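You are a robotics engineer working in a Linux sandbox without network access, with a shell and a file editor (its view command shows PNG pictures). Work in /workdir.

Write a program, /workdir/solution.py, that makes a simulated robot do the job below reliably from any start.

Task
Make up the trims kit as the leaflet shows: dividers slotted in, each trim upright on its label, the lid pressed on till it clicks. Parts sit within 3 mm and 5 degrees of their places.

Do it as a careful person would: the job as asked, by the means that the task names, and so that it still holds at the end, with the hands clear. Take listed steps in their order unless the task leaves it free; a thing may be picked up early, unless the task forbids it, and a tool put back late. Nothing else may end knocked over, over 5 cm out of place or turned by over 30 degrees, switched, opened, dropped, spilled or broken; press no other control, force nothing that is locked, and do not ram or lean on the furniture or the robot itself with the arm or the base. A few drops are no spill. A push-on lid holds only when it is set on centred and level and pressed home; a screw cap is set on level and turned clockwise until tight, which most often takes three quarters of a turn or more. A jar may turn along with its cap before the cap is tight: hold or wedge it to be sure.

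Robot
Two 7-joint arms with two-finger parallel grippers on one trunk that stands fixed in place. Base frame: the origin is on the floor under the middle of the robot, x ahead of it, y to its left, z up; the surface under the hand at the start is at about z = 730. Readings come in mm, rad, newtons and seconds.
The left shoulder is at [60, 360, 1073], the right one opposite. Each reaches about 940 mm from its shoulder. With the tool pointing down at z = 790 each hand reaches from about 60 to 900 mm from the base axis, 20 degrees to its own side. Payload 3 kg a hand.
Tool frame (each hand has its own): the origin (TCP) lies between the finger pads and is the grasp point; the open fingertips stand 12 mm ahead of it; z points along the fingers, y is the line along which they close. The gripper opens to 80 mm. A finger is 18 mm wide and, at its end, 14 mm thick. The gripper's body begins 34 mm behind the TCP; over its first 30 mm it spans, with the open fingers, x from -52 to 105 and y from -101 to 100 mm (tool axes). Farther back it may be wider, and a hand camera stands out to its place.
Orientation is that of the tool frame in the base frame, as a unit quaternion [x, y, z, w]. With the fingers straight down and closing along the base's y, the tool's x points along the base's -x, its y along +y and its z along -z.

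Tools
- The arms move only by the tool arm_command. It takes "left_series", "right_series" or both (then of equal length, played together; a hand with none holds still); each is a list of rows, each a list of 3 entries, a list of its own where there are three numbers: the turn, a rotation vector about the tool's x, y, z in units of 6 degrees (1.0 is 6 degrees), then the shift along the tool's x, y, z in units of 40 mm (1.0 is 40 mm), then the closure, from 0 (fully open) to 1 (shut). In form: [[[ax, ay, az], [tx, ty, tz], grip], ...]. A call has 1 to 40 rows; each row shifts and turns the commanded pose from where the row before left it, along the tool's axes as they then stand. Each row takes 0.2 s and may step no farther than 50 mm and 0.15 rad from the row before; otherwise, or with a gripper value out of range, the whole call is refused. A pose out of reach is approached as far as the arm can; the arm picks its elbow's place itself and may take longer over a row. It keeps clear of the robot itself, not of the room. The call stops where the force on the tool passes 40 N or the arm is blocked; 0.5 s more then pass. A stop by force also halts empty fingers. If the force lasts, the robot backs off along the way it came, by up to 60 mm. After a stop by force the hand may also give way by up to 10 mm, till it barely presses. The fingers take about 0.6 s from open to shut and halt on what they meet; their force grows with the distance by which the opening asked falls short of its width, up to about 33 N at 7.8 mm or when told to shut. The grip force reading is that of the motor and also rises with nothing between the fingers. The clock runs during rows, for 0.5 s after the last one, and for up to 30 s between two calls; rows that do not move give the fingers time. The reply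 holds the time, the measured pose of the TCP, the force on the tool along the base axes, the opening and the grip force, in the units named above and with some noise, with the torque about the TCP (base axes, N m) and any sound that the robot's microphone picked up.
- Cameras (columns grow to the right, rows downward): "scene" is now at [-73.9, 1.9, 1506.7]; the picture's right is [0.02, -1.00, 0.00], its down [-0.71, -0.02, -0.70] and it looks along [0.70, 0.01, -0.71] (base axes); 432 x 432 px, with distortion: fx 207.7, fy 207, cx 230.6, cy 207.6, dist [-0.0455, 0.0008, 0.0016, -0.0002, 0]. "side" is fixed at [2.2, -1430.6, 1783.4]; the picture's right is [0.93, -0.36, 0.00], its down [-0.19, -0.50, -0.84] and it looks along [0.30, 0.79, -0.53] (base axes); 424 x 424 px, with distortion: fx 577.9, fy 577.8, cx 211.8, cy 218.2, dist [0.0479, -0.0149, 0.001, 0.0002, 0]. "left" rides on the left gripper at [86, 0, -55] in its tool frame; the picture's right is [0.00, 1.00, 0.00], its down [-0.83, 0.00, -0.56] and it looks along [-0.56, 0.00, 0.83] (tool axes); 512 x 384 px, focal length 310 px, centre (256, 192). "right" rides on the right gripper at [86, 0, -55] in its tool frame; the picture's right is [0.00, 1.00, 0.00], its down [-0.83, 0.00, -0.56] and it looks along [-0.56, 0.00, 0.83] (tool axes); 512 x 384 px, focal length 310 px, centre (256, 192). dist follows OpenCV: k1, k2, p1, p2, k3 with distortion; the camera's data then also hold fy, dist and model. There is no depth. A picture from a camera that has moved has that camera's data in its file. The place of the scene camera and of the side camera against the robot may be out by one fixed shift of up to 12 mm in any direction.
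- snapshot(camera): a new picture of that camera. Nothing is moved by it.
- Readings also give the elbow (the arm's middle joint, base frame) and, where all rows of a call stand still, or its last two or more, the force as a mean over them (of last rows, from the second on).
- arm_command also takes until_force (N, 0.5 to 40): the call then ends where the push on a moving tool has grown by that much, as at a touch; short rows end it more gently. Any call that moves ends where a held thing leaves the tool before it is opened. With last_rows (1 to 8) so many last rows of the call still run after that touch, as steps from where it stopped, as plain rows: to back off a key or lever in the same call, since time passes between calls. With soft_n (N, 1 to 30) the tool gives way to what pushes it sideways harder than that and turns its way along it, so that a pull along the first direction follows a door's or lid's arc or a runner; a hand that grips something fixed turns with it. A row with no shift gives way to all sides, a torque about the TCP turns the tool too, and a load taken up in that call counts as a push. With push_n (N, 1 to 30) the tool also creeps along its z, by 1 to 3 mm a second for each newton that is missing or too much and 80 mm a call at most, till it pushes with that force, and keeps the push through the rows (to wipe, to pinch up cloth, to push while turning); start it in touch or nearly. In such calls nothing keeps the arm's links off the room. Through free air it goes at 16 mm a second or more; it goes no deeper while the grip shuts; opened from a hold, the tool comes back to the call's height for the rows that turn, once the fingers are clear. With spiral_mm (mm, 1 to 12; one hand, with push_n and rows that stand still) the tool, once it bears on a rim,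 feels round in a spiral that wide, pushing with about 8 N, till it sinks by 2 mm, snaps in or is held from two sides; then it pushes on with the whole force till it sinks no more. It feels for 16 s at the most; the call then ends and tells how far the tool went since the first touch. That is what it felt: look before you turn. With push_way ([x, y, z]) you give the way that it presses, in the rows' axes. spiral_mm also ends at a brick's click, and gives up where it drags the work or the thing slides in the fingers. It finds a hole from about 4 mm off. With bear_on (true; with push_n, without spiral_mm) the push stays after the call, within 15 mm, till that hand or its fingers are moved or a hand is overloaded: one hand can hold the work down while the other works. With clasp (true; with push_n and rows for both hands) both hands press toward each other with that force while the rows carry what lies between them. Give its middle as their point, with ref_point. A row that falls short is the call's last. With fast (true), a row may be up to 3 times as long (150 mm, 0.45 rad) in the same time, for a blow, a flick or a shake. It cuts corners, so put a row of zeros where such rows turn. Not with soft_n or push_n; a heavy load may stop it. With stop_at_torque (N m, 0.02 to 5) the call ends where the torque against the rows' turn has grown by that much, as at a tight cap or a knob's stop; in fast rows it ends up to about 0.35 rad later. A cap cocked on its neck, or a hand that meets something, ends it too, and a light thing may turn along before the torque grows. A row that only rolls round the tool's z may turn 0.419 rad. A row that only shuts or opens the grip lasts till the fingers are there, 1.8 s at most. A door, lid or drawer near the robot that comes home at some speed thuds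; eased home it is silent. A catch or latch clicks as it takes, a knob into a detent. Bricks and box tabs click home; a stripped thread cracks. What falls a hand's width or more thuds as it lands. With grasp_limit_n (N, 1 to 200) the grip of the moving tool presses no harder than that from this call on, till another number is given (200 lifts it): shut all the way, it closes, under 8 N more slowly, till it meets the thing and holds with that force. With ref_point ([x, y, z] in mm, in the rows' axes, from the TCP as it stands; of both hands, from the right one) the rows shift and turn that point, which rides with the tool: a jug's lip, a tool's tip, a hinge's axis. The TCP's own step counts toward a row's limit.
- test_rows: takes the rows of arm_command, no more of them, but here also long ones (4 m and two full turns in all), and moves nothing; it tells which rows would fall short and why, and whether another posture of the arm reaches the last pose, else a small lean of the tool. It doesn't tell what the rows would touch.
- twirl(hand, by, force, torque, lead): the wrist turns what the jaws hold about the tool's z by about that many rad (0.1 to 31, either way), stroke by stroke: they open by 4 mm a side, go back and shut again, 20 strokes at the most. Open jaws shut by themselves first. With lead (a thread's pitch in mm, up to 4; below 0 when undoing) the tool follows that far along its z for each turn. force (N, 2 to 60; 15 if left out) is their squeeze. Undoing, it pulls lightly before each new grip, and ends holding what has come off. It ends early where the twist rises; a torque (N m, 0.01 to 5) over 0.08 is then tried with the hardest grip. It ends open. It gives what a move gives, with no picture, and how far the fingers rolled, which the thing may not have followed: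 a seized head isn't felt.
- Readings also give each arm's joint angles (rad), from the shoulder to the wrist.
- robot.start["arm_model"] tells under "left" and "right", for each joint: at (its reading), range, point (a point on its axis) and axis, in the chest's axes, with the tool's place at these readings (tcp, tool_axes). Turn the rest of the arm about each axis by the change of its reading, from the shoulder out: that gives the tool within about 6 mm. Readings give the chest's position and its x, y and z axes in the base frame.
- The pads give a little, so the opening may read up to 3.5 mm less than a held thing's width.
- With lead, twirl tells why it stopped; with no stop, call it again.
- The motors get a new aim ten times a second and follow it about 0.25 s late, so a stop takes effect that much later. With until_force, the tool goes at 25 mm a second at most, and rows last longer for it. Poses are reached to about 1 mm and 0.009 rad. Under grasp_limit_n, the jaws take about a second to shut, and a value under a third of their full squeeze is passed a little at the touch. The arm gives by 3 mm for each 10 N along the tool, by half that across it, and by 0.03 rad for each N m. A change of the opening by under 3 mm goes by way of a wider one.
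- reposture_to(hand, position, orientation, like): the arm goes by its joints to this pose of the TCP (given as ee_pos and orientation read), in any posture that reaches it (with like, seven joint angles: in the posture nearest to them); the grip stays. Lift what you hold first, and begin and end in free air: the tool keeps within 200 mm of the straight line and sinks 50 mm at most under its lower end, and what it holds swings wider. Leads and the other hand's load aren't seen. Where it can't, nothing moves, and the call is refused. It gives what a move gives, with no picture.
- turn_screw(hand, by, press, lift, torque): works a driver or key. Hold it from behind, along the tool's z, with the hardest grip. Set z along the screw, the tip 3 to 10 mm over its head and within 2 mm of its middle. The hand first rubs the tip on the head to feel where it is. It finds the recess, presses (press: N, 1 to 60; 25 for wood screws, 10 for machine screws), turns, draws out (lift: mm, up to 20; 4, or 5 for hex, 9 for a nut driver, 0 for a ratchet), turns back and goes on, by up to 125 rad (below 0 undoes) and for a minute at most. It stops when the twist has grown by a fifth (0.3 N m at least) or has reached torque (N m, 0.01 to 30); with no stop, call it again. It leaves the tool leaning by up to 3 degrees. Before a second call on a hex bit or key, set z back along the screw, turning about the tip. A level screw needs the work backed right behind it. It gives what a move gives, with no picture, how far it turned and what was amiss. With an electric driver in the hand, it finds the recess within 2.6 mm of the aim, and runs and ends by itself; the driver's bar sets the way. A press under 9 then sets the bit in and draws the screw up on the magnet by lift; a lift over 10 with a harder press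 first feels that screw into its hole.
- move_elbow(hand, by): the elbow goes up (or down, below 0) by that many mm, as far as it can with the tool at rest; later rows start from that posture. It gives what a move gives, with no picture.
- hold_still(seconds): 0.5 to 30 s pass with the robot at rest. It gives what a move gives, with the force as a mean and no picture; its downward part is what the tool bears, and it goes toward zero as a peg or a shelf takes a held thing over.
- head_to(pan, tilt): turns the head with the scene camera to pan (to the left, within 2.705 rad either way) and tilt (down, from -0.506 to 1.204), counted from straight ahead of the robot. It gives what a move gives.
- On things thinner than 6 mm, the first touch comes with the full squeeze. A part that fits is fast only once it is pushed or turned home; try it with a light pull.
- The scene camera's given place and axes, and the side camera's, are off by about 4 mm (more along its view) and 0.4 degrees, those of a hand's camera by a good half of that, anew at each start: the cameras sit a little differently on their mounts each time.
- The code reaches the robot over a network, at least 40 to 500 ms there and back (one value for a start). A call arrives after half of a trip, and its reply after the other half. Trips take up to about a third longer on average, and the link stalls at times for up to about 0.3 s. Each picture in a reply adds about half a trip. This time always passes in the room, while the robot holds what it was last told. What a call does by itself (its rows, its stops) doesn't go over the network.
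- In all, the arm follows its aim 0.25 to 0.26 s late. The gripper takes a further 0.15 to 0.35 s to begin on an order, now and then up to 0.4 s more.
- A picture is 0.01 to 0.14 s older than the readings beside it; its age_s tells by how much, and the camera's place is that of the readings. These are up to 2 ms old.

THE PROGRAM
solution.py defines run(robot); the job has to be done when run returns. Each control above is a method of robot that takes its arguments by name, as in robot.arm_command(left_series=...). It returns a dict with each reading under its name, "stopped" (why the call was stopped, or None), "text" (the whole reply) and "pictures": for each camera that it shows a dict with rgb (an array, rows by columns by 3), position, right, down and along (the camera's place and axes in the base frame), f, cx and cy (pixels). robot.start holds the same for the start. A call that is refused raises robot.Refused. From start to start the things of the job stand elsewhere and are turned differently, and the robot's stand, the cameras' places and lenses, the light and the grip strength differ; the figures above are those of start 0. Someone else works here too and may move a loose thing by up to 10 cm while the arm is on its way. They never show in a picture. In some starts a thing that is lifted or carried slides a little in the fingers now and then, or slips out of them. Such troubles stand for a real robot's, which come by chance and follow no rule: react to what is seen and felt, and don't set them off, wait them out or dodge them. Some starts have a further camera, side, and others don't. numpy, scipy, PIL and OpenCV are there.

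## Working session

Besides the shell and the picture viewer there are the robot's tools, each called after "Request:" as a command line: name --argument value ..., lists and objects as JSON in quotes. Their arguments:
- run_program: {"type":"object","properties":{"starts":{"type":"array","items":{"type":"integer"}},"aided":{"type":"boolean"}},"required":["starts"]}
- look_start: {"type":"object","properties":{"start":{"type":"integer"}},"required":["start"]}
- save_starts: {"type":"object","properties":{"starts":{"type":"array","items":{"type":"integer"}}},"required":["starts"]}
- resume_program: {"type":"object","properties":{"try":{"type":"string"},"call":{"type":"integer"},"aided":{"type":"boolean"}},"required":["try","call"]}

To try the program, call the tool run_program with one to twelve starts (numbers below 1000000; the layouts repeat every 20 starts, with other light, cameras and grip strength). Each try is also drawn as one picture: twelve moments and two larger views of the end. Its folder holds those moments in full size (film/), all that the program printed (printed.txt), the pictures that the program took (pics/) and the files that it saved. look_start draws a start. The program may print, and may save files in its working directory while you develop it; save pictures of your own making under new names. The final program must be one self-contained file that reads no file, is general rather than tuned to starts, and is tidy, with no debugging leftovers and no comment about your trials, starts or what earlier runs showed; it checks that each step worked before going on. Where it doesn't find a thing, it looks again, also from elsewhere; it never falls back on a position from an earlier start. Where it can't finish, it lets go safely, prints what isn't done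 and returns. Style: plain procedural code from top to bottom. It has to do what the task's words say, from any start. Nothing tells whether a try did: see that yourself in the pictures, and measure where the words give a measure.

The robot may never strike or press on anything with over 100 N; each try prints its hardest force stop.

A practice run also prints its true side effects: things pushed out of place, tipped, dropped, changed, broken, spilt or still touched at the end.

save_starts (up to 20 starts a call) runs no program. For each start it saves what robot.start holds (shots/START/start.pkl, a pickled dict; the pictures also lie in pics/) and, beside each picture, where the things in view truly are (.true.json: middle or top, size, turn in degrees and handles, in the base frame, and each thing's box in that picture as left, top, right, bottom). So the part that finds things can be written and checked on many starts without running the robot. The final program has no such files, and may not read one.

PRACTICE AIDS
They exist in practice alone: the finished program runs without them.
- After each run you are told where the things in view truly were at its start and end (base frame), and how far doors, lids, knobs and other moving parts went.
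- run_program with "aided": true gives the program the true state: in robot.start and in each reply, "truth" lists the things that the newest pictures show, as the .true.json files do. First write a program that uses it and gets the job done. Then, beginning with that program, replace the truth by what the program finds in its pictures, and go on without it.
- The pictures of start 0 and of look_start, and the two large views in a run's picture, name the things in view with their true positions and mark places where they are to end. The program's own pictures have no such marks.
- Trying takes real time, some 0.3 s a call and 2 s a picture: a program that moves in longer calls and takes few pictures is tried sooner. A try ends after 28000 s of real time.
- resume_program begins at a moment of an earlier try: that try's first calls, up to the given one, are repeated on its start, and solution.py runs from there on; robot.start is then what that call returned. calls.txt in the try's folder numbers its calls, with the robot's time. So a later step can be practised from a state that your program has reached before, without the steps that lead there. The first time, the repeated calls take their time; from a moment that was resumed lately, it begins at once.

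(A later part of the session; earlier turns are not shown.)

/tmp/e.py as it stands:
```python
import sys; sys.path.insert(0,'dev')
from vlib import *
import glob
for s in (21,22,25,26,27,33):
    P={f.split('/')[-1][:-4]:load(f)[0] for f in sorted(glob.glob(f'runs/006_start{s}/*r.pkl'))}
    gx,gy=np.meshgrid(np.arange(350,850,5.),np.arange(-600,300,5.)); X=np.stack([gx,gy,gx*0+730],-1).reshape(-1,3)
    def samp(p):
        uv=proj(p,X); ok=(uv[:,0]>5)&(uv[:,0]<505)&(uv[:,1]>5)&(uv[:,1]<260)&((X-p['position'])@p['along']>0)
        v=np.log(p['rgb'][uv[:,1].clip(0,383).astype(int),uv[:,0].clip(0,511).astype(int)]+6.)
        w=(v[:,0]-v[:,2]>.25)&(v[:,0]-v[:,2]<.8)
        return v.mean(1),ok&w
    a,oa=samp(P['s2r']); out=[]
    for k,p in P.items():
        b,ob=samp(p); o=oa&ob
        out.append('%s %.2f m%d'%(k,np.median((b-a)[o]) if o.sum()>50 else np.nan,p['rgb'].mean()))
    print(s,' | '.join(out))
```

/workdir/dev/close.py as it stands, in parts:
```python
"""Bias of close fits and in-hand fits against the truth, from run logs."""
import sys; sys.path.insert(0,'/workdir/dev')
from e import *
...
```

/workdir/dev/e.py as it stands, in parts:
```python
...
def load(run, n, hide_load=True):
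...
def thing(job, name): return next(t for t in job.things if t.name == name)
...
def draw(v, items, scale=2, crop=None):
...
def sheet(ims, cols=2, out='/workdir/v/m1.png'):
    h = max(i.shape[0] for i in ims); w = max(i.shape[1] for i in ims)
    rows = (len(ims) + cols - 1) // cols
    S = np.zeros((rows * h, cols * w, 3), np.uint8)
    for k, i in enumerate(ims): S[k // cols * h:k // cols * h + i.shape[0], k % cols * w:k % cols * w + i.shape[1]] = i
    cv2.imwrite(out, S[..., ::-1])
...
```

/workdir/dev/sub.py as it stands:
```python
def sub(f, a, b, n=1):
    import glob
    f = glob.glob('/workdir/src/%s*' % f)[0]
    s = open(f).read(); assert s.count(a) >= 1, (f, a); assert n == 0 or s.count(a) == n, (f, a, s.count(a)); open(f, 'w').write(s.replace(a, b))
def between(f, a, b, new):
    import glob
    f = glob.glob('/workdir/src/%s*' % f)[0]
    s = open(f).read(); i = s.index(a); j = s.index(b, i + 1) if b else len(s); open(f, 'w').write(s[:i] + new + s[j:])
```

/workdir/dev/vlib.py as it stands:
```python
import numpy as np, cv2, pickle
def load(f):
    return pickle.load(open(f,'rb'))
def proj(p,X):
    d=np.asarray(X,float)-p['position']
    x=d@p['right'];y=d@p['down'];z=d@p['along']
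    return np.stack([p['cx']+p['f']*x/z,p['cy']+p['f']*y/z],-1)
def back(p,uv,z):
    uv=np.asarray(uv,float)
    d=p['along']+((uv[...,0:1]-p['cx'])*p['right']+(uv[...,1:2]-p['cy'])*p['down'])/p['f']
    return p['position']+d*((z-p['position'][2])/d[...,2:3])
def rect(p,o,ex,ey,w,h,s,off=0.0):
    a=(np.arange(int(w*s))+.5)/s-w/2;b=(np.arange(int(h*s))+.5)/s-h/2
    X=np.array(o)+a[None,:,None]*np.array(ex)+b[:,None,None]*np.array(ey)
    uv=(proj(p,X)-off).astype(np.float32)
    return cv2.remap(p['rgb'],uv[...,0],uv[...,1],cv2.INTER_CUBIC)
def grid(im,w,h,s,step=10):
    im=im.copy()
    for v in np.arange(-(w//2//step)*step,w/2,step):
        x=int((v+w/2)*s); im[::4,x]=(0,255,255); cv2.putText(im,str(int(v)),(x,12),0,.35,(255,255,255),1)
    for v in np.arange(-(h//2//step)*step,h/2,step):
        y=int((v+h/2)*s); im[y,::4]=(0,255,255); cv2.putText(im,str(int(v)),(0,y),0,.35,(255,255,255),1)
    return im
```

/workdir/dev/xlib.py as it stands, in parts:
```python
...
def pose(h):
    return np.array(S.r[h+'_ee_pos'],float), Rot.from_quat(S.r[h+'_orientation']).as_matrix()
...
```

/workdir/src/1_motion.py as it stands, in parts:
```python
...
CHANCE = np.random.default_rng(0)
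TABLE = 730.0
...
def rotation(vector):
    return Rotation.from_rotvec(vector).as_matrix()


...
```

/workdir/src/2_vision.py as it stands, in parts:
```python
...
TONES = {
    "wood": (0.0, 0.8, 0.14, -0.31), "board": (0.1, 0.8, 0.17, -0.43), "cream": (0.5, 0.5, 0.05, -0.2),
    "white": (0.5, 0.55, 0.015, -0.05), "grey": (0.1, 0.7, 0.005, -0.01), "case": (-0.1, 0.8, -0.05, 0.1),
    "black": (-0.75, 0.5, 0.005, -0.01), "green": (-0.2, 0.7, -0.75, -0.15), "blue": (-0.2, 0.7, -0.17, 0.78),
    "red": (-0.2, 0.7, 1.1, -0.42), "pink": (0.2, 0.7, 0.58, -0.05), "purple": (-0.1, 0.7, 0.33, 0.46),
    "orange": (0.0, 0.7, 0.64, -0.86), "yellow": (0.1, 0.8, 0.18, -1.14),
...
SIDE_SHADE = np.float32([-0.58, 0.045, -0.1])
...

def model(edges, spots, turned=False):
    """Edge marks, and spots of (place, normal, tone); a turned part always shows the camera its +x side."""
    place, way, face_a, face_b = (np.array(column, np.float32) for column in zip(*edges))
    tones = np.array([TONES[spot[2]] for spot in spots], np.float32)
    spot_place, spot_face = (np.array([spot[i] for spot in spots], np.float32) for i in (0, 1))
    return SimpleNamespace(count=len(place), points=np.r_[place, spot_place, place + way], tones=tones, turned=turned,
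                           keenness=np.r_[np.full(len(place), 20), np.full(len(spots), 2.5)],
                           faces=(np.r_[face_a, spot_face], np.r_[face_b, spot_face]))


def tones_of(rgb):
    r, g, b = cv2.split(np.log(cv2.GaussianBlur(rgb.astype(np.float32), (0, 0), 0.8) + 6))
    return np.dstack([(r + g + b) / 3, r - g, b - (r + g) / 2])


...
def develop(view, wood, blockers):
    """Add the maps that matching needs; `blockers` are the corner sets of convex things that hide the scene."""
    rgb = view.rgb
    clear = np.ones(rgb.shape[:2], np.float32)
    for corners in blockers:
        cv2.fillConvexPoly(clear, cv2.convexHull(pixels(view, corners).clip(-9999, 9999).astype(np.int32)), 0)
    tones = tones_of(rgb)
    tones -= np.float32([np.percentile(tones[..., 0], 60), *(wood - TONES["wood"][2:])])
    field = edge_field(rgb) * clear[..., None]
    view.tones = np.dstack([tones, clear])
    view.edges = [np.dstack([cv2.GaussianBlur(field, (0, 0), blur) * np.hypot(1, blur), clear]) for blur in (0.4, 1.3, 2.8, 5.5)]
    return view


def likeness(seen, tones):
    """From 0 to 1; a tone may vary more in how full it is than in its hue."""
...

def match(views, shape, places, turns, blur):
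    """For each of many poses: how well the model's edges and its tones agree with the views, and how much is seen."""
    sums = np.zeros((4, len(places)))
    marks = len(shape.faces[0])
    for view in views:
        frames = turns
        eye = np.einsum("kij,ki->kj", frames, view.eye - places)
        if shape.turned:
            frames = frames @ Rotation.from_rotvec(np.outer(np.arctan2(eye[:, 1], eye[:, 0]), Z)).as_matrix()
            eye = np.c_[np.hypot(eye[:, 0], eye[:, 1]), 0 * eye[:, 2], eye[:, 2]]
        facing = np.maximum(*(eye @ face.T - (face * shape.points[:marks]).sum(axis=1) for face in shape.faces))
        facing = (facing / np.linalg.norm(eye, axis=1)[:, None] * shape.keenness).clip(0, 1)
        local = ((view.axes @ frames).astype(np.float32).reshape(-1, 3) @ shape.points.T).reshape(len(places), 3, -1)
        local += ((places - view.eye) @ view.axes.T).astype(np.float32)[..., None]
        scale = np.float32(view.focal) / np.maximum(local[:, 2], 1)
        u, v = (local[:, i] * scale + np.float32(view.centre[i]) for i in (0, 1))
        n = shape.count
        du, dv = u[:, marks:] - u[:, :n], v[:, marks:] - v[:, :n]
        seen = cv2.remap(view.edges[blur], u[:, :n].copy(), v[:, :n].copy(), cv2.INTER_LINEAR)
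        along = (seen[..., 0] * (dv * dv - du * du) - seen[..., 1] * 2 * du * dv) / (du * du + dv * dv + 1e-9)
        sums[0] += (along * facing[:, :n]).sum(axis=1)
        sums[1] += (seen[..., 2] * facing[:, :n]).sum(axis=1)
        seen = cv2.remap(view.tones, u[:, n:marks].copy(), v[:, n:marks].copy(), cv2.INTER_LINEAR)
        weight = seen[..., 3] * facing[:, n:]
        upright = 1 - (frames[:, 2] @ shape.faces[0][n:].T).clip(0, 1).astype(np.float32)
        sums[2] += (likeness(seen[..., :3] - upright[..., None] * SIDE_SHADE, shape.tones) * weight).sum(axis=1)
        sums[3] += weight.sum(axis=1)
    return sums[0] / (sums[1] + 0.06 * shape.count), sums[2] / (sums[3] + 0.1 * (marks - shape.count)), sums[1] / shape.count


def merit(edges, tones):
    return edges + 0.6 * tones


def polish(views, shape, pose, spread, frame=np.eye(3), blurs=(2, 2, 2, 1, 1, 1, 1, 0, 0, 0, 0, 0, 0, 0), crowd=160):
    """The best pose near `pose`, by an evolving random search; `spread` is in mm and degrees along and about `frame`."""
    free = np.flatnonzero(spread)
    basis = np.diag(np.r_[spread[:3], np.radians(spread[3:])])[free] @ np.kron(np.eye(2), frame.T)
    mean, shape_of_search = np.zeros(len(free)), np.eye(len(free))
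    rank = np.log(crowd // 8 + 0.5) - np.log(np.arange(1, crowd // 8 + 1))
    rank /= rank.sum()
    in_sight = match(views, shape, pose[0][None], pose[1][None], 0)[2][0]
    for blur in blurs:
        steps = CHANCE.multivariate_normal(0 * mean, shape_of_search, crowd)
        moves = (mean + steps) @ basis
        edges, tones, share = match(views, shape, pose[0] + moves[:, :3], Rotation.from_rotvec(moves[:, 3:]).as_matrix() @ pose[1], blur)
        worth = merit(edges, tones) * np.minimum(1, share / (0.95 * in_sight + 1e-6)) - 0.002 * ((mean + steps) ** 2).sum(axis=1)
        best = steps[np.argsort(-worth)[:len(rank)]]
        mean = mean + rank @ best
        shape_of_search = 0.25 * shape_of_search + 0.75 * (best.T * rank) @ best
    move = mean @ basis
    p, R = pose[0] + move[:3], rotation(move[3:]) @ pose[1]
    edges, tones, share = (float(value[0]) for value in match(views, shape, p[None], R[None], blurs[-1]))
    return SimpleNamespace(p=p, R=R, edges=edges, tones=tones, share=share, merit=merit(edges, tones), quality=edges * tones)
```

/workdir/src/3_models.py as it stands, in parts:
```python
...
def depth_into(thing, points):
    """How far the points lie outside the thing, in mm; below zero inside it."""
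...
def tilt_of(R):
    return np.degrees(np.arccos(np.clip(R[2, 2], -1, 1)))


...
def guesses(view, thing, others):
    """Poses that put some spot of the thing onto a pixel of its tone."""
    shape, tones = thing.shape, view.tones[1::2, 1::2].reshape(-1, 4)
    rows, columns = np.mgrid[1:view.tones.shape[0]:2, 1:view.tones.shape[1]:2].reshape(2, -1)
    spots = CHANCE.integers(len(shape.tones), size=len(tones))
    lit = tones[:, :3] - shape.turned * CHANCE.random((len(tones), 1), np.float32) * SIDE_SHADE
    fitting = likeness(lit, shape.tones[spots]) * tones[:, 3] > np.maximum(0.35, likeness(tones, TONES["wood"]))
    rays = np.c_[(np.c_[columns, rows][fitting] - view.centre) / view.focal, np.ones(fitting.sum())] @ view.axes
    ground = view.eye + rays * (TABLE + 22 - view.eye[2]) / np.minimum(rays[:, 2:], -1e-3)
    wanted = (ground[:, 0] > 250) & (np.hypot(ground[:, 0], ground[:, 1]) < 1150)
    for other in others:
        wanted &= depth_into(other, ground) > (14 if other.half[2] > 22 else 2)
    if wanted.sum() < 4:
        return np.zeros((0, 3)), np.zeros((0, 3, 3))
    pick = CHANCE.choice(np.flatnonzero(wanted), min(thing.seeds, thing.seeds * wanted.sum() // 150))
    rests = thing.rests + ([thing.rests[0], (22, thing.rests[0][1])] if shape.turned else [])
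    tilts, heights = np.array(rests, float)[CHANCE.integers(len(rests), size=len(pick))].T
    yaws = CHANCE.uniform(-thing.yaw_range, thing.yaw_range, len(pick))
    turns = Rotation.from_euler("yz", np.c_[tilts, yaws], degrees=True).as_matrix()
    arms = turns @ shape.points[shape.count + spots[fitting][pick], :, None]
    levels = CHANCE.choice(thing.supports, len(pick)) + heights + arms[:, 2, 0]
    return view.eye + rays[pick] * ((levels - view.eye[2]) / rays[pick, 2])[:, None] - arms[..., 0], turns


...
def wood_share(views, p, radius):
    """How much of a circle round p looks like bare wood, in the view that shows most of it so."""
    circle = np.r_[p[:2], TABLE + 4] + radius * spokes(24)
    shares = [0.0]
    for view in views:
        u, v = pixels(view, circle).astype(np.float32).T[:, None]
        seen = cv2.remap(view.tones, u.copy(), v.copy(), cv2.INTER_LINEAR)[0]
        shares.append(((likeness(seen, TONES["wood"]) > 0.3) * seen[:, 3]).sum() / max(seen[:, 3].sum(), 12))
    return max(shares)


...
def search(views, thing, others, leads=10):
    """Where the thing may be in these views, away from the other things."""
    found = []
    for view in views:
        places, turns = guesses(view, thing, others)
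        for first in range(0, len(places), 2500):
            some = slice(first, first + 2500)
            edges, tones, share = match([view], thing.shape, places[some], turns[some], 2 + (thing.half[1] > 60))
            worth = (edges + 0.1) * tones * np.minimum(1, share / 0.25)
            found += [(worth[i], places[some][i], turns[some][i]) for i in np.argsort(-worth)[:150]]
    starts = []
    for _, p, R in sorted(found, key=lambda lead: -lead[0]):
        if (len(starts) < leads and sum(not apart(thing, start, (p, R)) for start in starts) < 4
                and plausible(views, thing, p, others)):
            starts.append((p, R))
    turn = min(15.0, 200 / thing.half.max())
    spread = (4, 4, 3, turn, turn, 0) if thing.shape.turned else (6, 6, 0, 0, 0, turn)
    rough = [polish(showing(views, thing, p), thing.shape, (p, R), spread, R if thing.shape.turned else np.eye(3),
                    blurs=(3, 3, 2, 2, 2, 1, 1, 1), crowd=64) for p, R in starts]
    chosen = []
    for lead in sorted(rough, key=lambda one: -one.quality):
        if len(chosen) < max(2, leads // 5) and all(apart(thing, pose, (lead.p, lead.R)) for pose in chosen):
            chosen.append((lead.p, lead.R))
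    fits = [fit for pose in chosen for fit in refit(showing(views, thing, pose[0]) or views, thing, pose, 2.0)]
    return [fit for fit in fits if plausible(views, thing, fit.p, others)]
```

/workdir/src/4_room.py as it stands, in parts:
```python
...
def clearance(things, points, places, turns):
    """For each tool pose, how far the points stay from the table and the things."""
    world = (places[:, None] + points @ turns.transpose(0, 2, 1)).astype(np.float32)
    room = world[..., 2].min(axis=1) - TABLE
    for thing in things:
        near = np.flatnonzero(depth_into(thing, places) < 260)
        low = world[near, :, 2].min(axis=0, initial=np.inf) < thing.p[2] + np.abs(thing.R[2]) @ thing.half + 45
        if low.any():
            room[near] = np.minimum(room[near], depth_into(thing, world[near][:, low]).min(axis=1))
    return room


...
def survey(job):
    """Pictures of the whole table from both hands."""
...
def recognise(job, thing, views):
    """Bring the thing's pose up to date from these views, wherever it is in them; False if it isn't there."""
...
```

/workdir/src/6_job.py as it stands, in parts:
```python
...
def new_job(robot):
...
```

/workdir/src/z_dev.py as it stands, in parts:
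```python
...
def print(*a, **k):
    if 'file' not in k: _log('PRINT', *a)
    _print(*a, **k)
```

```bash
cd /workdir && for s in 0 3 10; do echo == $s; awk '/SLOT_DIV/{f=1} f' runs/011_start$s/log.txt | grep -v " plan " | cut -c1-170 | head -$([ $s = 0 ] && echo 24 || echo 26); done
```

```text
== 0
  109  SLOT_DIVIDER long divider cpu 113 wall 798
  146   see long divider [19] True [ 558.  -304.8  758. ] tilt 0 yaw -89.9 ['e0.92 t0.64 s0.49'] ERR [0.  0.2 0. ] tilt 0 yaw -90.0
  162   held long divider 2.5 [12.2 -0.  15. ] pitch -0.0
  167   inhand 20 [12.2 -0.  15. ] pitch -0.0 SEEN [0.9 0.1 1.5] -0.4 m0.88/0.88  gap 2.5 TRUE [-0.3  0.4  4.2] tilt 1
  167   see case [20] True [681.7  22.1 756. ] tilt 0 yaw -103.0 ['e0.95 t0.61 s0.46'] ERR [-0.3 -0.9  0. ] tilt 0 yaw -103.0
  175   stop right [685.8, 34.5, 774.8] [0.9, -0.6, 1.0] gap 2.5
  179   let go [685.8  34.5 774.8] gap 2.5 -> 12.0
  198   fingertips [665.3 -48.6 776. ] 775.6
  211   fingertips [698.1  92.9 776. ] 775.8
  213  SLOT_DIVIDER short divider cpu 114 wall 902
  220   see short divider [21] True [ 591.2 -244.9  758. ] tilt 0 yaw -89.8 ['e0.89 t0.70 s0.56'] ERR [0.2 0.1 0. ] tilt 0 yaw -90.0
  237   held short divider 2.4 [-13.8  -0.   14.8] pitch 0.1
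  242   inhand 22 [-13.8  -0.   14.8] pitch 0.1 SEEN [17.5  0.1  1. ] -0.4 m0.97/0.68 TAKEN gap 2.4 TRUE [ 0.1 -0.3 -0.1] tilt 0
  242   see case [22] True [682.2  23.5 756. ] tilt 0 yaw -103.0 ['e0.76 t0.53 s0.52'] ERR [-0.8  0.5  0. ] tilt 0 yaw -103.0
  246   inhand 23 [ 3.8  0.1 15.8] pitch -0.3 SEEN [14.   0.   1.2] -0.6 m0.92/0.81 TAKEN gap 2.4 TRUE [-17.8   0.2  -0.8] tilt 0
  246   see case [23] True [682.1  23.6 756. ] tilt 0 yaw -103.1 ['e0.83 t0.59 s0.52'] ERR [-0.9  0.6  0. ] tilt 0 yaw -103.0
  250   inhand 24 [17.8  0.1 17. ] pitch -1.0 SEEN [12.1 -0.   4.6] 15.4 m0.72/0.54 TAKEN gap 2.4 TRUE [-32.3  -0.4  -2.2] tilt 1
  250   see case [24] True [682.   23.1 756. ] tilt 0 yaw -103.0 ['e0.89 t0.57 s0.39'] ERR [-1.   0.1  0. ] tilt 0 yaw -103.0
  259   inhand 25 [29.9  0.1 21.6] pitch 14.4 SEEN [-0.7  0.1 -0. ] 0.2 m0.64/0.64  gap 2.4 TRUE [-44.6  -0.6  -7.1] tilt 14
  259   see case [25] True [682.1  23.3 756. ] tilt 0 yaw -102.8 ['e0.74 t0.37 s0.39'] ERR [-0.9  0.3  0. ] tilt 0 yaw -103.0
  266   stop right [719.8, 78.8, 805.3] [-0.5, 0.7, 1.3] gap 2.4
  273   inhand 26 [29.9  0.1 21.6] pitch 14.4 SEEN [-7.3 -0.   4.4] 2.6 m0.84/0.69 TAKEN gap 2.4 TRUE [-42.5  -0.7  -6.4] tilt 18
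  273   see case [26] True [683.5  24.  756. ] tilt 0 yaw -102.9 ['e0.70 t0.44 s0.40'] ERR [0.5 1.  0. ] tilt 0 yaw -103.0
  281   stop right [711.5, 78.5, 800.5] [-0.5, 0.1, 0.2] gap 2.4
== 3
  116  SLOT_DIVIDER long divider cpu 115 wall 796
  153   see case [19] True [711.2 -88.5 756. ] tilt 0 yaw -174.2 ['e0.88 t0.61 s0.44'] ERR [ 0.2 -0.5  0. ] tilt 0 yaw -174.0
  170   see case [20] True [ 680.6 -107.   756. ] tilt 0 yaw -173.8 ['e0.86 t0.59 s0.44'] ERR [-0.4 -0.   0. ] tilt 0 yaw -174.0
  180   see long divider [21] True [ 608.2 -355.1  758. ] tilt 0 yaw -89.9 ['e0.90 t0.42 s0.50'] ERR [ 0.2 -0.1  0. ] tilt 0 yaw -90.0
  197   held long divider 2.4 [12. -0. 16.] pitch -0.1
  202   inhand 22 [12. -0. 16.] pitch -0.1 SEEN [-0.  -0.2  0.3] -0.0 m0.89/0.89  gap 2.4 TRUE [-0.4 -0.1 -0.3] tilt 0
  202   see case [22] True [ 680.2 -106.9  756. ] tilt 0 yaw -173.7 ['e0.94 t0.57 s0.47'] ERR [-0.8  0.1  0. ] tilt 0 yaw -174.0
  208   stop right [693.0, -105.2, 772.1] [-0.2, -1.0, 0.0] gap 2.4
  212   let go [ 693.  -105.2  772.1] gap 2.4 -> 12.0
  218  SLOT_DIVIDER short divider cpu 116 wall 901
  225   see short divider [23] True [ 671.  -414.8  758. ] tilt 0 yaw 90.2 ['e0.88 t0.58 s0.53'] ERR [0.  0.2 0. ] tilt 0 yaw -90.0
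  243   held short divider 2.4 [-14.3  -0.   15.5] pitch -0.1
  248   inhand 24 [-14.3  -0.   15.5] pitch -0.1 SEEN [20.8 -0.3 14.9] 2.5 m0.70/0.55 TAKEN gap 2.4 TRUE [0.7 0.2 0. ] tilt 0
  248   see case [24] True [ 681.  -106.6  756. ] tilt 0 yaw -173.8 ['e0.69 t0.55 s0.54'] ERR [0.  0.4 0. ] tilt 0 yaw -174.0
  252   inhand 25 [ 6.6 -0.3 30.4] pitch 2.4 SEEN [14.2 -0.  14.2] 0.7 m0.77/0.30 TAKEN gap 2.4 TRUE [-20.5   0.5 -15.2] tilt 3
  252   see case [25] True [ 681.1 -106.7  756. ] tilt 0 yaw -173.8 ['e0.77 t0.64 s0.58'] ERR [0.1 0.3 0. ] tilt 0 yaw -174.0
  256   inhand 26 [20.8 -0.3 44.6] pitch 3.1 SEEN [9.2 0.4 3.2] 5.4 m0.53/0.43 TAKEN gap 2.4 TRUE [-35.   0. -29.] tilt 4
  256   see case [26] True [ 680.6 -106.8  756. ] tilt 0 yaw -173.6 ['e0.86 t0.61 s0.46'] ERR [-0.4  0.2  0. ] tilt 0 yaw -174.0
  260   inhand 27 [30.   0.1 47.8] pitch 8.5 SEEN [ 0.5 -0.3  0.9] -0.4 m0.44/0.44  gap 2.4 TRUE [-44.4   0.  -32.4] tilt 8
  260   see case [27] True [ 680.8 -106.8  756. ] tilt 0 yaw -173.7 ['e0.85 t0.59 s0.44'] ERR [-0.2  0.2  0. ] tilt 0 yaw -174.0
  269   stop right [739.3, -78.4, 810.6] [-0.2, -0.2, 0.3] gap 2.4
  273   let go [739.3 -78.4 810.6] gap 2.4 -> 12.0
  291   stop right [746.1, -138.8, 798.9] [0.6, -1.8, 2.0] gap 0.0
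  294   fingertips [ 745.7 -139.   776. ] 786.4
  296   REPLY ['stopped in row 5 (right hand): the force on the tool passed its limit at 50 N (the readings are from after the stop); the commanded pose is now the measur
  296   stop right [741.2, -59.8, 828.6] [1.3, -0.7, 2.6] gap 6.1
== 10
  120  SLOT_DIVIDER long divider cpu 107 wall 804
  160   see long divider [19] True [ 558.  -304.5  758. ] tilt 0 yaw -90.1 ['e0.91 t0.60 s0.49'] ERR [-0.   0.5  0. ] tilt 0 yaw -90.0
  175   held long divider 2.5 [12.2  0.  14.8] pitch 0.0
  180   inhand 20 [12.2  0.  14.8] pitch 0.0 SEEN [ 0.1 -0.1  0.5] -0.1 m0.80/0.80  gap 2.5 TRUE [0.6 0.2 0.3] tilt 0
  180   see case [20] True [530.5   1.5 756. ] tilt 0 yaw -19.2 ['e0.88 t0.64 s0.47'] ERR [-0.5  0.5  0. ] tilt 0 yaw -19.0
  190   stop right [519.2, 5.3, 770.7] [0.7, 0.4, 1.3] gap 2.5
  194   let go [519.2   5.3 770.7] gap 2.5 -> 12.0
  200  SLOT_DIVIDER short divider cpu 108 wall 878
  208   see short divider [21] True [ 620.9 -365.   758. ] tilt 0 yaw -90.0 ['e0.95 t0.65 s0.51'] ERR [-0.1 -0.   0. ] tilt 0 yaw -90.0
  227   held short divider 2.1 [-14.2   0.   14.8] pitch 0.1
  233   inhand 22 [-14.2   0.   14.8] pitch 0.1 SEEN [16.7 -0.2  4.7] 0.3 m0.80/0.55 TAKEN gap 2.1 TRUE [ 0.3 -0.5 -0.2] tilt 0
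  233   see case [22] True [530.6   1.5 756. ] tilt 0 yaw -19.1 ['e0.67 t0.39 s0.53'] ERR [-0.4  0.5  0. ] tilt 0 yaw -19.0
  238   inhand 23 [ 2.5 -0.2 19.5] pitch 0.4 SEEN [15.1  0.1  1.5] 3.3 m0.85/0.52 TAKEN gap 2.1 TRUE [-16.9  -0.2  -4.6] tilt 0
  238   see case [23] True [530.8   1.2 756. ] tilt 0 yaw -19.1 ['e0.76 t0.51 s0.52'] ERR [-0.2  0.2  0. ] tilt 0 yaw -19.0
  242   inhand 24 [17.6 -0.1 21. ] pitch 3.7 SEEN [24.9 -0.1 -0.8] 17.7 m0.69/0.35 TAKEN gap 2.1 TRUE [-31.6  -0.6  -6.5] tilt 3
  242   see case [24] True [530.6   2.  756. ] tilt 0 yaw -19.2 ['e0.77 t0.49 s0.38'] ERR [-0.4  1.   0. ] tilt 0 yaw -19.0
  247   inhand 25 [42.5 -0.2 20.2] pitch 21.4 SEEN [-5.7 -0.1  8.1] 5.3 m0.74/0.66 TAKEN gap 2.1 TRUE [-56.7   0.1  -5.3] tilt 21
  247   see case [25] True [530.3   1.3 756. ] tilt 0 yaw -19.3 ['e0.72 t0.41 s0.34'] ERR [-0.7  0.3  0. ] tilt 0 yaw -19.0
  252   inhand 26 [36.8 -0.3 28.3] pitch 26.7 SEEN [ 0.4  0.2 -0.7] 0.1 m0.63/0.63  gap 2.1 TRUE [-50.4   0.3 -12.1] tilt 25
  252   see case [26] True [530.5   1.4 756. ] tilt 0 yaw -19.3 ['e0.68 t0.34 s0.36'] ERR [-0.5  0.4  0. ] tilt 0 yaw -19.0
  261   stop right [479.7, 40.6, 803.6] [-0.6, -0.2, 0.1] gap 2.7
  265   let go [479.7  40.6 803.6] gap 2.7 -> 12.0
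  276   REPLY ['stopped in row 6 (right hand): the force on the tool passed its limit at 47 N (the readings are from after the stop); the commanded pose is now the measur
  276   stop right [490.5, 59.7, 824.6] [-2.5, -2.0, 2.6] gap 2.3
  279  PRINT stopped in row 6 (right hand): the force on the tool passed its limit at 47 N (the readings are from after the stop); the commanded pose is now the measured 
  279  SLOT_DIVIDER short divider cpu 110 wall 986
```

```bash
cd /workdir && cat > /tmp/t.py <<'EOF'
import sys; sys.path.insert(0,'/workdir/dev')
from e import *
ims=[]
for run,n in (('011_start0',22),('011_start3',24),('011_start10',22),('011_start0',20)):
    job,v=load(run,n,False); L=job.load; p,R=v.tool
    ims.append(draw(v,[(L.thing.shape,p+R@L.p,R@L.R,(255,0,0))],2.6,(176,0,336,384)))
    dx=np.arange(-6,22,1.)
    P=p+(L.p+dx[:,None]*X)@R.T
    e,t,s=match([v],L.thing.shape,P,np.repeat((R@L.R)[None],len(dx),0),1)
    print((e*100).astype(int),(t*100).astype(int),(s*100).astype(int),sep='\n')
sheet(ims,4)
EOF
python3 /tmp/t.py
```

```text
[ 4 -7 -4 -4  1 39 23  9  6  6 10 13 15 17 12 16 11 11 11 10 21 14 14 19 49 39 34 31]
[21 21 22 28 28 30 31 31 30 41 42 42 43 44 45 44 44 53 52 51 51 53 53 52 54 60 57 57]
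[13 13 15 15 15 15 15 15 17 17 17 17 17 17 18 18 18 18 18 18 20 20 20 20 20 20 22 22]
[10  8 10  7 10 17 25 17 13 11 12  9 22 12 18 12  4  2  0  1  6  3 14 13 14 16 30 16]
[17 19 22 24 27 28 31 32 33 36 37 35 37 39 40 42 33 34 32 34 35 36 36 37 28 28 27 29]
[15 16 16 16 17 17 17 17 18 18 18 18 18 18 20 20 20 20 20 20 22 22 22 22 22 22 24 24]
[ 0 -2  0  2  9 31 13  1  3  6  7 12 12 18  7 19 11  6  2  2 17 11 12 22 46 23 29 25]
[13 13 13 12 18 18 18 18 19 21 21 21 24 23 24 23 24 25 26 26 28 27 28 28 29 30 31 31]
[13 13 15 15 15 15 15 15 16 17 17 17 17 17 17 18 18 18 18 18 18 20 20 20 20 20 20 22]
[38 32 29 31 31 36 38 37 37 32 30 32 33 35 35 41 45 38 39 41 38 38 38 36 38 40 37 38]
[51 49 48 47 49 45 50 49 51 49 48 48 49 45 50 50 51 49 48 48 49 45 50 51 51 49 48 49]
[13 13 12 13 13 13 13 13 12 13 13 13 13 13 11 11 11 11 11 11 10 11 11 11 11 11 10 11]
```

View /workdir/v/m1.png

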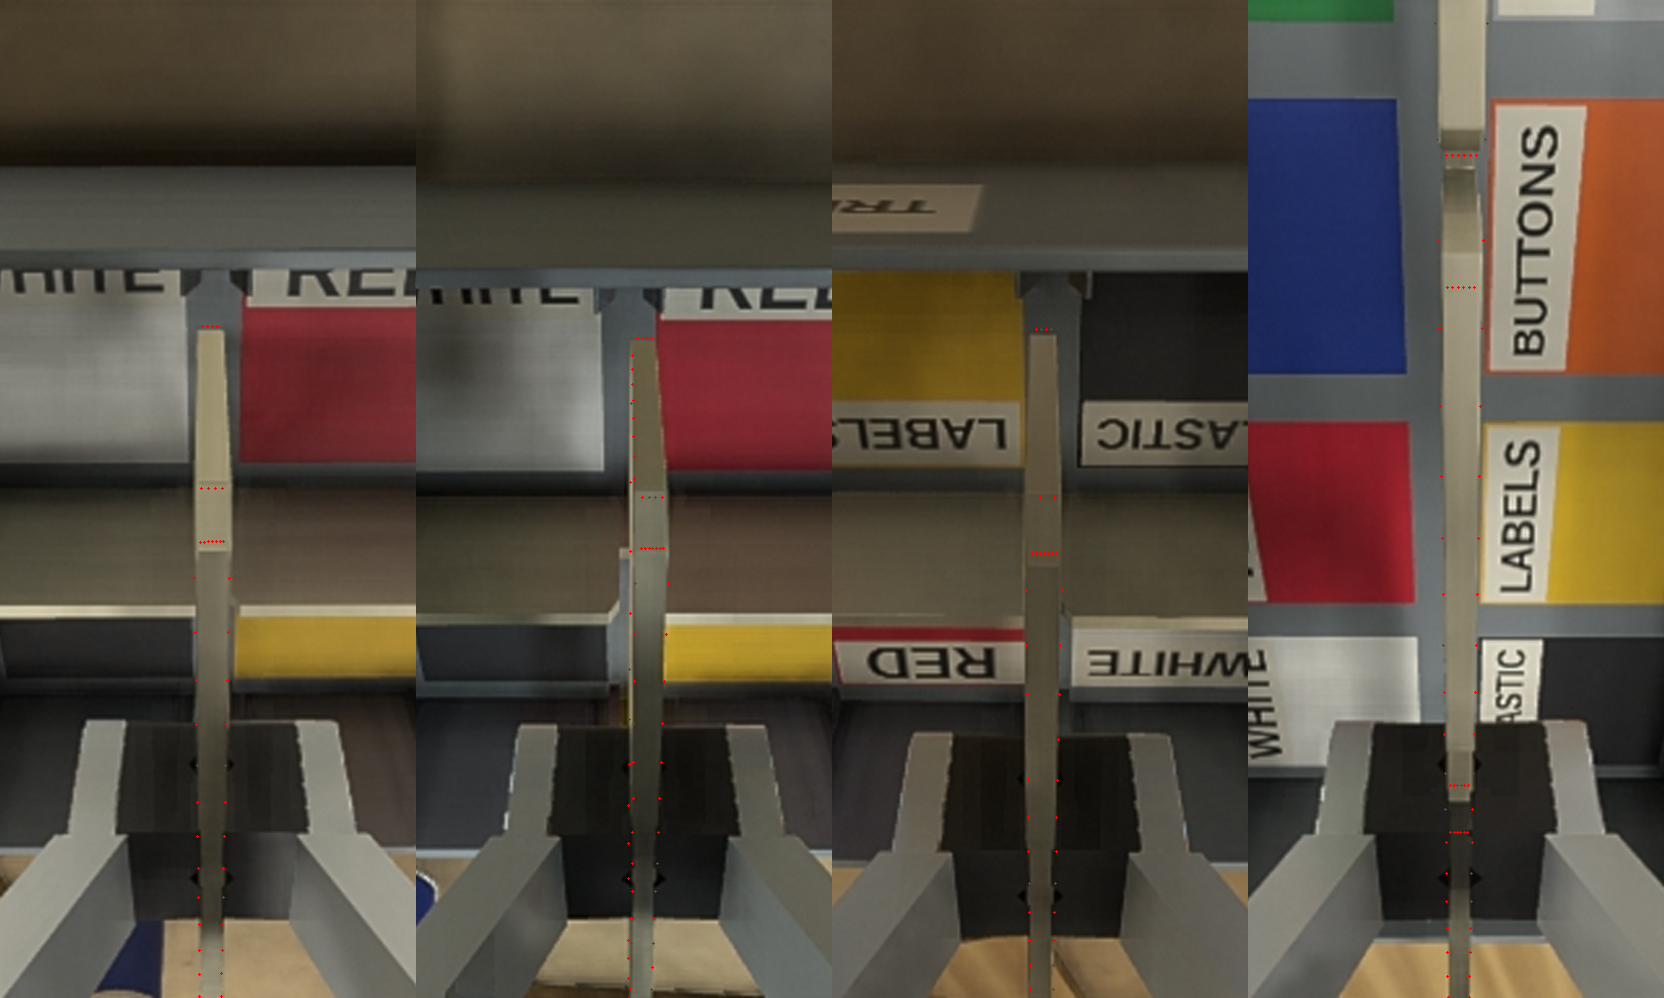

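```bash
cd /workdir && cat > dev/stock.py <<'EOF'
"""take_stock's recognition, offline on a run's survey."""
import sys; sys.path.insert(0,'/workdir/dev')
from e import *
import e, time, resource
def stock(run, verbose=True):
    views=[load(run,n)[1] for n in range(1,13)]
    job=new_job(SimpleNamespace(start={})); job.survey=views
    T=[t for v in views for t in v.truth]; out=[]
    for t in job.things:
        t0=time.process_time(); ok=recognise(job,t,views)
        key={'case':'trims case','lid':'trims case lid','board':'trims kit parts board'}.get(t.name,t.name)
        c=[a for a in T if key==a['name'] or (t.name!='case' and key in a['name'])]
        if not ok: out.append(f'{t.name} MISSING'); continue
        if not c or t.name=='leaflet': continue
        a=min(c,key=lambda a:np.linalg.norm(t.p-a['centre'])); err=t.p-a['centre']
        if t.name=='board': err[2]=0
        dt=abs(tilt_of(t.R)-a['tilt'])
        if verbose or np.linalg.norm(err)>2 or dt>4: out.append(f"{t.name} {err} tilt {tilt_of(t.R):.0f}/{a['tilt']} {time.process_time()-t0:.1f}s")
    return out
if __name__=='__main__':
    for run in sys.argv[1:]:
        t0=time.process_time(); print(run, stock(run, len(sys.argv)==2), 'cpu %.0f'%(time.process_time()-t0), resource.getrusage(0).ru_maxrss//1024,'MB', flush=True)
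EOF
python3 -m cProfile -o /tmp/p.prof dev/stock.py 011_start0; python3 -c "
import pstats; pstats.Stats('/tmp/p.prof').sort_stats('tottime').print_stats(14)" | tail -20 | cut -c1-150; python3 -c "import numpy, cv2, scipy; print(numpy.__version__, cv2.__version__, scipy.__version__)"
```

```text
011_start0 ['case [-0.3 -0.5  0. ] tilt 0/0 12.4s', 'lid [-0.3  0.1  0. ] tilt 0/0 17.6s', 'long divider [0.7 0.4 0. ] tilt 0/0 14.9s', 'short divider [0.6 0.8 0. ] tilt 0/0 8.1s', 'short divider [0.7 0.1 0. ] tilt 0/0 9.1s', 'short divider [-0.   0.3  0. ] tilt 0/0 6.9s', 'board [0.2 0.5 0. ] tilt 0/0 6.2s', 'board [1.  0.4 0. ] tilt 0/0 5.7s', 'red spool [0.5 0.3 0. ] tilt 0/0 3.7s', 'size label roll [-0.2  0.6  0. ] tilt 0/0 1.7s', 'orange button pot [-0.5 -0.4  0. ] tilt 0/0 3.1s', 'blue spool [-0.4 -0.1  0. ] tilt 0/0 3.8s', 'needle tube [-0.6  0.5  0.5] tilt 0/0 2.8s', 'pink spool [-0.   0.3  0. ] tilt 0/0 3.4s', 'purple button pot [-0.1  0.6  0. ] tilt 0/0 3.0s', 'white spool [0.5 0.2 0. ] tilt 0/0 2.3s', 'press stud tin [-0.4  0.3  0. ] tilt 0/0 2.9s', 'elastic roll [-0.1  0.9  0. ] tilt 0/0 3.2s'] cpu 122 477 MB
   Ordered by: internal time
   List reduced from 2568 to 14 due to restriction <14>

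   ncalls  tottime  percall  cumtime  percall filename:lineno(function)
     3441   28.861    0.008   63.589    0.018 <string>:253(match)
    29746   15.925    0.001   15.925    0.001 {remap}
    39237    4.287    0.000    4.732    0.000 <string>:263(<genexpr>)
    17123    4.023    0.000    5.078    0.000 <string>:243(likeness)
    39237    3.952    0.000    3.952    0.000 <string>:268(<genexpr>)
      228    3.586    0.016    5.765    0.025 <string>:468(guesses)
   158464    2.780    0.000    2.780    0.000 {method 'reduce' of 'numpy.ufunc' objects}
    60005    1.547    0.000    1.547    0.000 {method 'copy' of 'numpy.ndarray' objects}
      256    0.976    0.004   31.775    0.124 <string>:287(polish)


2.3.5 4.12.0 1.16.1
```

```bash
cd /workdir && python3 - <<'EOF'
import sys; sys.path.insert(0,'dev')
from sub import *
between('2', "def model(", "def tones_of", '''def model(edges, spots, turned=False, most=(200, 48)):
    """Edge marks, and spots of (place, normal, tone); a turned part always shows the camera its +x side.

    It comes with a sketch of itself that has fewer marks, for quick rough matching, and that with a rougher one."""
    place, way, face_a, face_b = (np.array(column, np.float32) for column in zip(*edges))
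    tones = np.array([TONES[spot[2]] for spot in spots], np.float32)
    spot_place, spot_face = (np.array([spot[i] for spot in spots], np.float32) for i in (0, 1))
    points, faces = np.r_[place, spot_place, place + way], (np.r_[face_a, spot_face], np.r_[face_b, spot_face])
    keenness = np.r_[np.full(len(place), 20), np.full(len(spots), 2.5)].astype(np.float32)[:, None]
    planes = [keenness * np.c_[face, -(face * points[:len(face)]).sum(axis=1)] for face in faces]
    sketch = most and model(thinned(edges, most[0]), thinned(spots, most[0] // 3), turned, most[1:])
    return SimpleNamespace(count=len(place), points=points, tones=tones, turned=turned, faces=faces, planes=planes, sketch=sketch)


def thinned(marks, count):
    return [marks[i] for i in np.argsort(np.arange(len(marks)) * 0.618034 % 1)[:count]]


''')
sub('2', """    view.edges = [np.dstack([cv2.GaussianBlur(field, (0, 0), blur) * np.hypot(1, blur), clear]) for blur in (0.4, 1.3, 2.8, 5.5)]
""", """    layers = [np.dstack([cv2.GaussianBlur(field, (0, 0), blur) * np.hypot(1, blur), clear]) for blur in (0.4, 1.3, 2.8, 5.5)]
    view.edges = [(4096 * layer).astype(np.int16) for layer in layers]
""")
between('2', "def match(", "def merit", '''def match(views, shape, places, turns, blur):
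    """For each of many poses: how well the model's edges and its tones agree with the views, and how much is seen."""
    sums = np.zeros((4, len(places)))
    n, marks = shape.count, len(shape.faces[0])
    for view in views:
        frames = turns
        eye = np.einsum("kij,ki->kj", frames, view.eye - places)
        if shape.turned:
            frames = frames @ rotation(np.outer(np.arctan2(eye[:, 1], eye[:, 0]), Z))
            eye = np.c_[np.hypot(eye[:, 0], eye[:, 1]), 0 * eye[:, 2], eye[:, 2]]
        eye = (np.c_[eye, np.ones(len(eye))] / np.linalg.norm(eye, axis=1)[:, None]).astype(np.float32)
        facing = np.maximum(*(eye @ plane.T for plane in shape.planes)).clip(0, 1)
        local = ((view.axes @ frames).astype(np.float32).reshape(-1, 3) @ shape.points.T).reshape(len(places), 3, -1)
        local += ((places - view.eye) @ view.axes.T).astype(np.float32)[..., None]
        scale = np.float32(view.focal) / np.maximum(local[:, 2], 1)
        u, v = (local[:, i] * scale + np.float32(view.centre[i]) for i in (0, 1))
        du, dv = u[:, marks:] - u[:, :n], v[:, marks:] - v[:, :n]
        seen = cv2.remap(view.edges[blur], u[:, :n].copy(), v[:, :n].copy(), cv2.INTER_LINEAR)
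        along = (seen[..., 0] * (dv * dv - du * du) - seen[..., 1] * (2 * du * dv)) / (du * du + dv * dv + 1e-9)
        sums[0] += (along * facing[:, :n]).sum(axis=1) / 4096
        sums[1] += (seen[..., 2] * facing[:, :n]).sum(axis=1) / 4096
        seen = cv2.remap(view.tones, u[:, n:marks].copy(), v[:, n:marks].copy(), cv2.INTER_NEAREST)
        weight = seen[..., 3] * facing[:, n:]
        upright = 1 - (frames[:, 2] @ shape.faces[0][n:].T).clip(0, 1).astype(np.float32)
        sums[2] += (likeness(seen[..., :3] - upright[..., None] * SIDE_SHADE, shape.tones) * weight).sum(axis=1)
        sums[3] += weight.sum(axis=1)
    return sums[0] / (sums[1] + 0.06 * n), sums[2] / (sums[3] + 0.1 * (marks - n)), sums[1] / n


''')
sub('2', "cv2.INTER_NEAREST)", "cv2.INTER_LINEAR)")
sub('2', "match(views, shape, pose[0] + moves[:, :3], Rotation.from_rotvec(moves[:, 3:]).as_matrix() @ pose[1], blur)", "match(views, shape.sketch if blur else shape, pose[0] + moves[:, :3], rotation(moves[:, 3:]) @ pose[1], blur)")
sub('2', "share / (0.95 * in_sight + 1e-6)", "share / (0.9 * in_sight + 1e-6)")
between('3', "        for first in range(0, len(places), 2500)", "    starts = []", '''        for shape, keep in ((thing.shape.sketch.sketch, 300), (thing.shape, 100)) if len(places) else ():
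            edges, tones, share = match([view], shape, places, turns, 2 + (thing.half[1] > 60))
            worth = (edges + 0.1) * tones * np.minimum(1, share / 0.25)
            best = np.argsort(-worth)[:keep]
            worth, places, turns = worth[best], places[best], turns[best]
        found += zip(worth, places, turns) if len(places) else []
''')
between('3', "    rows, columns = np.mgrid", "    rests = thing.rests + (", '''    rows, columns = np.mgrid[1:view.tones.shape[0]:2, 1:view.tones.shape[1]:2].reshape(2, -1)
    spots = CHANCE.integers(len(shape.tones), size=len(tones))
    lit = tones[:, :3] - shape.turned * CHANCE.random((len(tones), 1), np.float32) * SIDE_SHADE
    fitting = likeness(lit, shape.tones[spots]) * tones[:, 3] > np.maximum(0.35, likeness(tones, TONES["wood"]))
    rays = np.c_[(np.c_[columns, rows][fitting] - view.centre) / view.focal, np.ones(fitting.sum())] @ view.axes
    ground = view.eye + rays * (TABLE + 22 - view.eye[2]) / np.minimum(rays[:, 2:], -1e-3)
    wanted = (ground[:, 0] > 250) & (np.hypot(ground[:, 0], ground[:, 1]) < 1150)
    for other in others:
        wanted[wanted] = depth_into(other, ground[wanted]) > (14 if other.half[2] > 22 else 2)
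    if wanted.sum() < 4:
        return np.zeros((0, 3)), np.zeros((0, 3, 3))
    pick = CHANCE.choice(np.flatnonzero(wanted), min(thing.seeds, thing.seeds * wanted.sum() // 150))
''')
sub('3', "depth_into", "distance_to", 0); sub('4', "depth_into", "distance_to", 0); sub('6', "depth_into", "distance_to", 0)
EOF
python3 -m cProfile -o /tmp/p.prof dev/stock.py 011_start0; python3 -c "
import pstats; pstats.Stats('/tmp/p.prof').sort_stats('tottime').print_stats(8)" | tail -12 | cut -c1-150
```

```text
011_start0 ['case [-0.3 -0.5  0. ] tilt 0/0 3.6s', 'lid [-0.3  0.   0. ] tilt 0/0 6.4s', 'long divider [0.7 0.4 0. ] tilt 0/0 4.5s', 'short divider [0.6 0.8 0. ] tilt 0/0 4.5s', 'short divider [0.7 0.1 0. ] tilt 0/0 5.1s', 'short divider [-0.   0.4  0. ] tilt 0/0 5.1s', 'board [0.2 0.5 0. ] tilt 0/0 5.2s', 'board [1.  0.3 0. ] tilt 0/0 3.9s', 'red spool [0.5 0.3 0. ] tilt 0/0 1.8s', 'size label roll [-0.2  0.6  0. ] tilt 0/0 1.1s', 'orange button pot [-0.5 -0.4  0. ] tilt 0/0 1.6s', 'blue spool [-0.4 -0.1  0. ] tilt 0/0 1.9s', 'needle tube [-0.6  0.5  0.5] tilt 0/0 2.1s', 'pink spool [-0.   0.3  0. ] tilt 0/0 2.5s', 'purple button pot [-0.1  0.6  0. ] tilt 0/0 2.5s', 'white spool [0.5 0.2 0. ] tilt 0/0 2.9s', 'press stud tin [-0.4  0.3  0. ] tilt 0/0 2.8s', 'elastic roll [-0.1  1.   0. ] tilt 0/0 2.9s'] cpu 67 263 MB

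   ncalls  tottime  percall  cumtime  percall filename:lineno(function)
     3375   13.334    0.004   32.675    0.010 <string>:262(match)
    29826    8.147    0.000    8.147    0.000 {remap}
      228    3.677    0.016    5.402    0.024 <string>:476(guesses)
    17217    3.425    0.000    4.271    0.000 <string>:252(likeness)
    39195    2.048    0.000    2.048    0.000 <string>:277(<genexpr>)
   134190    1.874    0.000    1.874    0.000 {method 'reduce' of 'numpy.ufunc' objects}
    60165    0.833    0.000    0.833    0.000 {method 'copy' of 'numpy.ndarray' objects}
```

```bash
cd /workdir && awk '$1>=279' runs/011_start10/log.txt | cut -c1-190 | head -40
```

```text
  279  PRINT stopped in row 6 (right hand): the force on the tool passed its limit at 47 N (the readings are from after the stop); the commanded pose is now the measured one; trying again
  279  SLOT_DIVIDER short divider cpu 110 wall 986
  279   plan 4 None
  279  PRINT no hand can get at the short divider; trying again
  279  SLOT_DIVIDER short divider cpu 110 wall 986
  279   FIND_AGAIN left short divider cpu 110 wall 986
  290    see short divider [27] True [424.3 -87.  758. ] tilt 0 yaw 179.5 ['e0.59 t0.55 s0.55', 'e0.55 t0.42 s0.55'] ERR [-166.7  158.     0. ] tilt 0 yaw -90.0
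  290   plan 4 ('left', array([410.3, -86.9, 773. ]), 'lean 0 gap 17 cost 1', '')
  301   see short divider [28] True [425.1 -87.9 758. ] tilt 0 yaw 179.7 ['e0.87 t0.54 s0.56'] ERR [-165.9  157.1    0. ] tilt 0 yaw -90.0
  301   plan 4 ('left', array([411.1, -87.9, 773. ]), 'lean 0 gap 17 cost 1', '')
  318   held short divider 2.2 [-13.7   0.   15.2] pitch 0.1
  324   inhand 29 [-13.7   0.   15.2] pitch 0.1 SEEN [7.5 0.2 7. ] -6.2 m0.61/0.32 TAKEN gap 2.2 TRUE [-212.6  199.    55.1] tilt 0
  324   see case [29] True [487.  -88.5 756. ] tilt 0 yaw 179.6 ['e0.43 t0.27 s0.35', 'e0.29 t0.30 s0.27 x'] ERR [-0.  -0.5  0. ] tilt 0 yaw 0.0
  331   inhand 30 [-6.2  0.2 22.3] pitch -6.1 SEEN [12.2 -0.3  5.4] -2.0 m0.91/0.74 TAKEN gap 2.2 TRUE [-161.7   45.1   39. ] tilt 0
  331   see case [30] True [487.1 -88.5 756. ] tilt 0 yaw 179.6 ['e0.69 t0.23 s0.52'] ERR [ 0.1 -0.5  0. ] tilt 0 yaw 0.0
  336   inhand 31 [ 5.9 -0.1 27.7] pitch -8.1 SEEN [7.2 0.3 7.4] -1.4 m0.78/0.53 TAKEN gap 2.2 TRUE [-161.    43.5   33.6] tilt 0
  336   see case [31] True [487.6 -88.4 756. ] tilt 0 yaw 179.5 ['e0.79 t0.30 s0.49'] ERR [ 0.6 -0.4  0. ] tilt 0 yaw 0.0
  343   stop left [548.5, -109.9, 825.9] [0.1, 0.6, -0.1] gap 2.7
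  349  PRINT the short divider slipped out of the fingers; trying again
  349  SLOT_DIVIDER short divider cpu 114 wall 1098
  349   FIND_AGAIN right short divider cpu 114 wall 1098
  349    REPLY ['stopped in row 1 (left hand): the held thing left the tool; the commanded pose is now the measured one']
  349    stop left [546.1, -106.4, 848.6] [-0.5, 0.0, 0.9] gap 0.0
  350  PRINT stopped in row 1 (left hand): the held thing left the tool; the commanded pose is now the measured one; trying again
  350  SLOT_DIVIDER short divider cpu 114 wall 1101
  350   FIND_AGAIN right short divider cpu 114 wall 1101
  361    see short divider [32] True [ 536.7 -150.7  758. ] tilt 0 yaw 74.0 ['e0.39 t0.65 s0.55', 'e0.40 t0.61 s0.52'] ERR [-54.3  94.3   0. ] tilt 0 yaw -90.0
  361   plan 4 None
  361  PRINT no hand can get at the short divider; trying again
  368  PRINT Not done: the short divider is not in place; the short divider is not in place; the needle tube is not in place; the blue spool is not in place; the red spool is not in place; t
```

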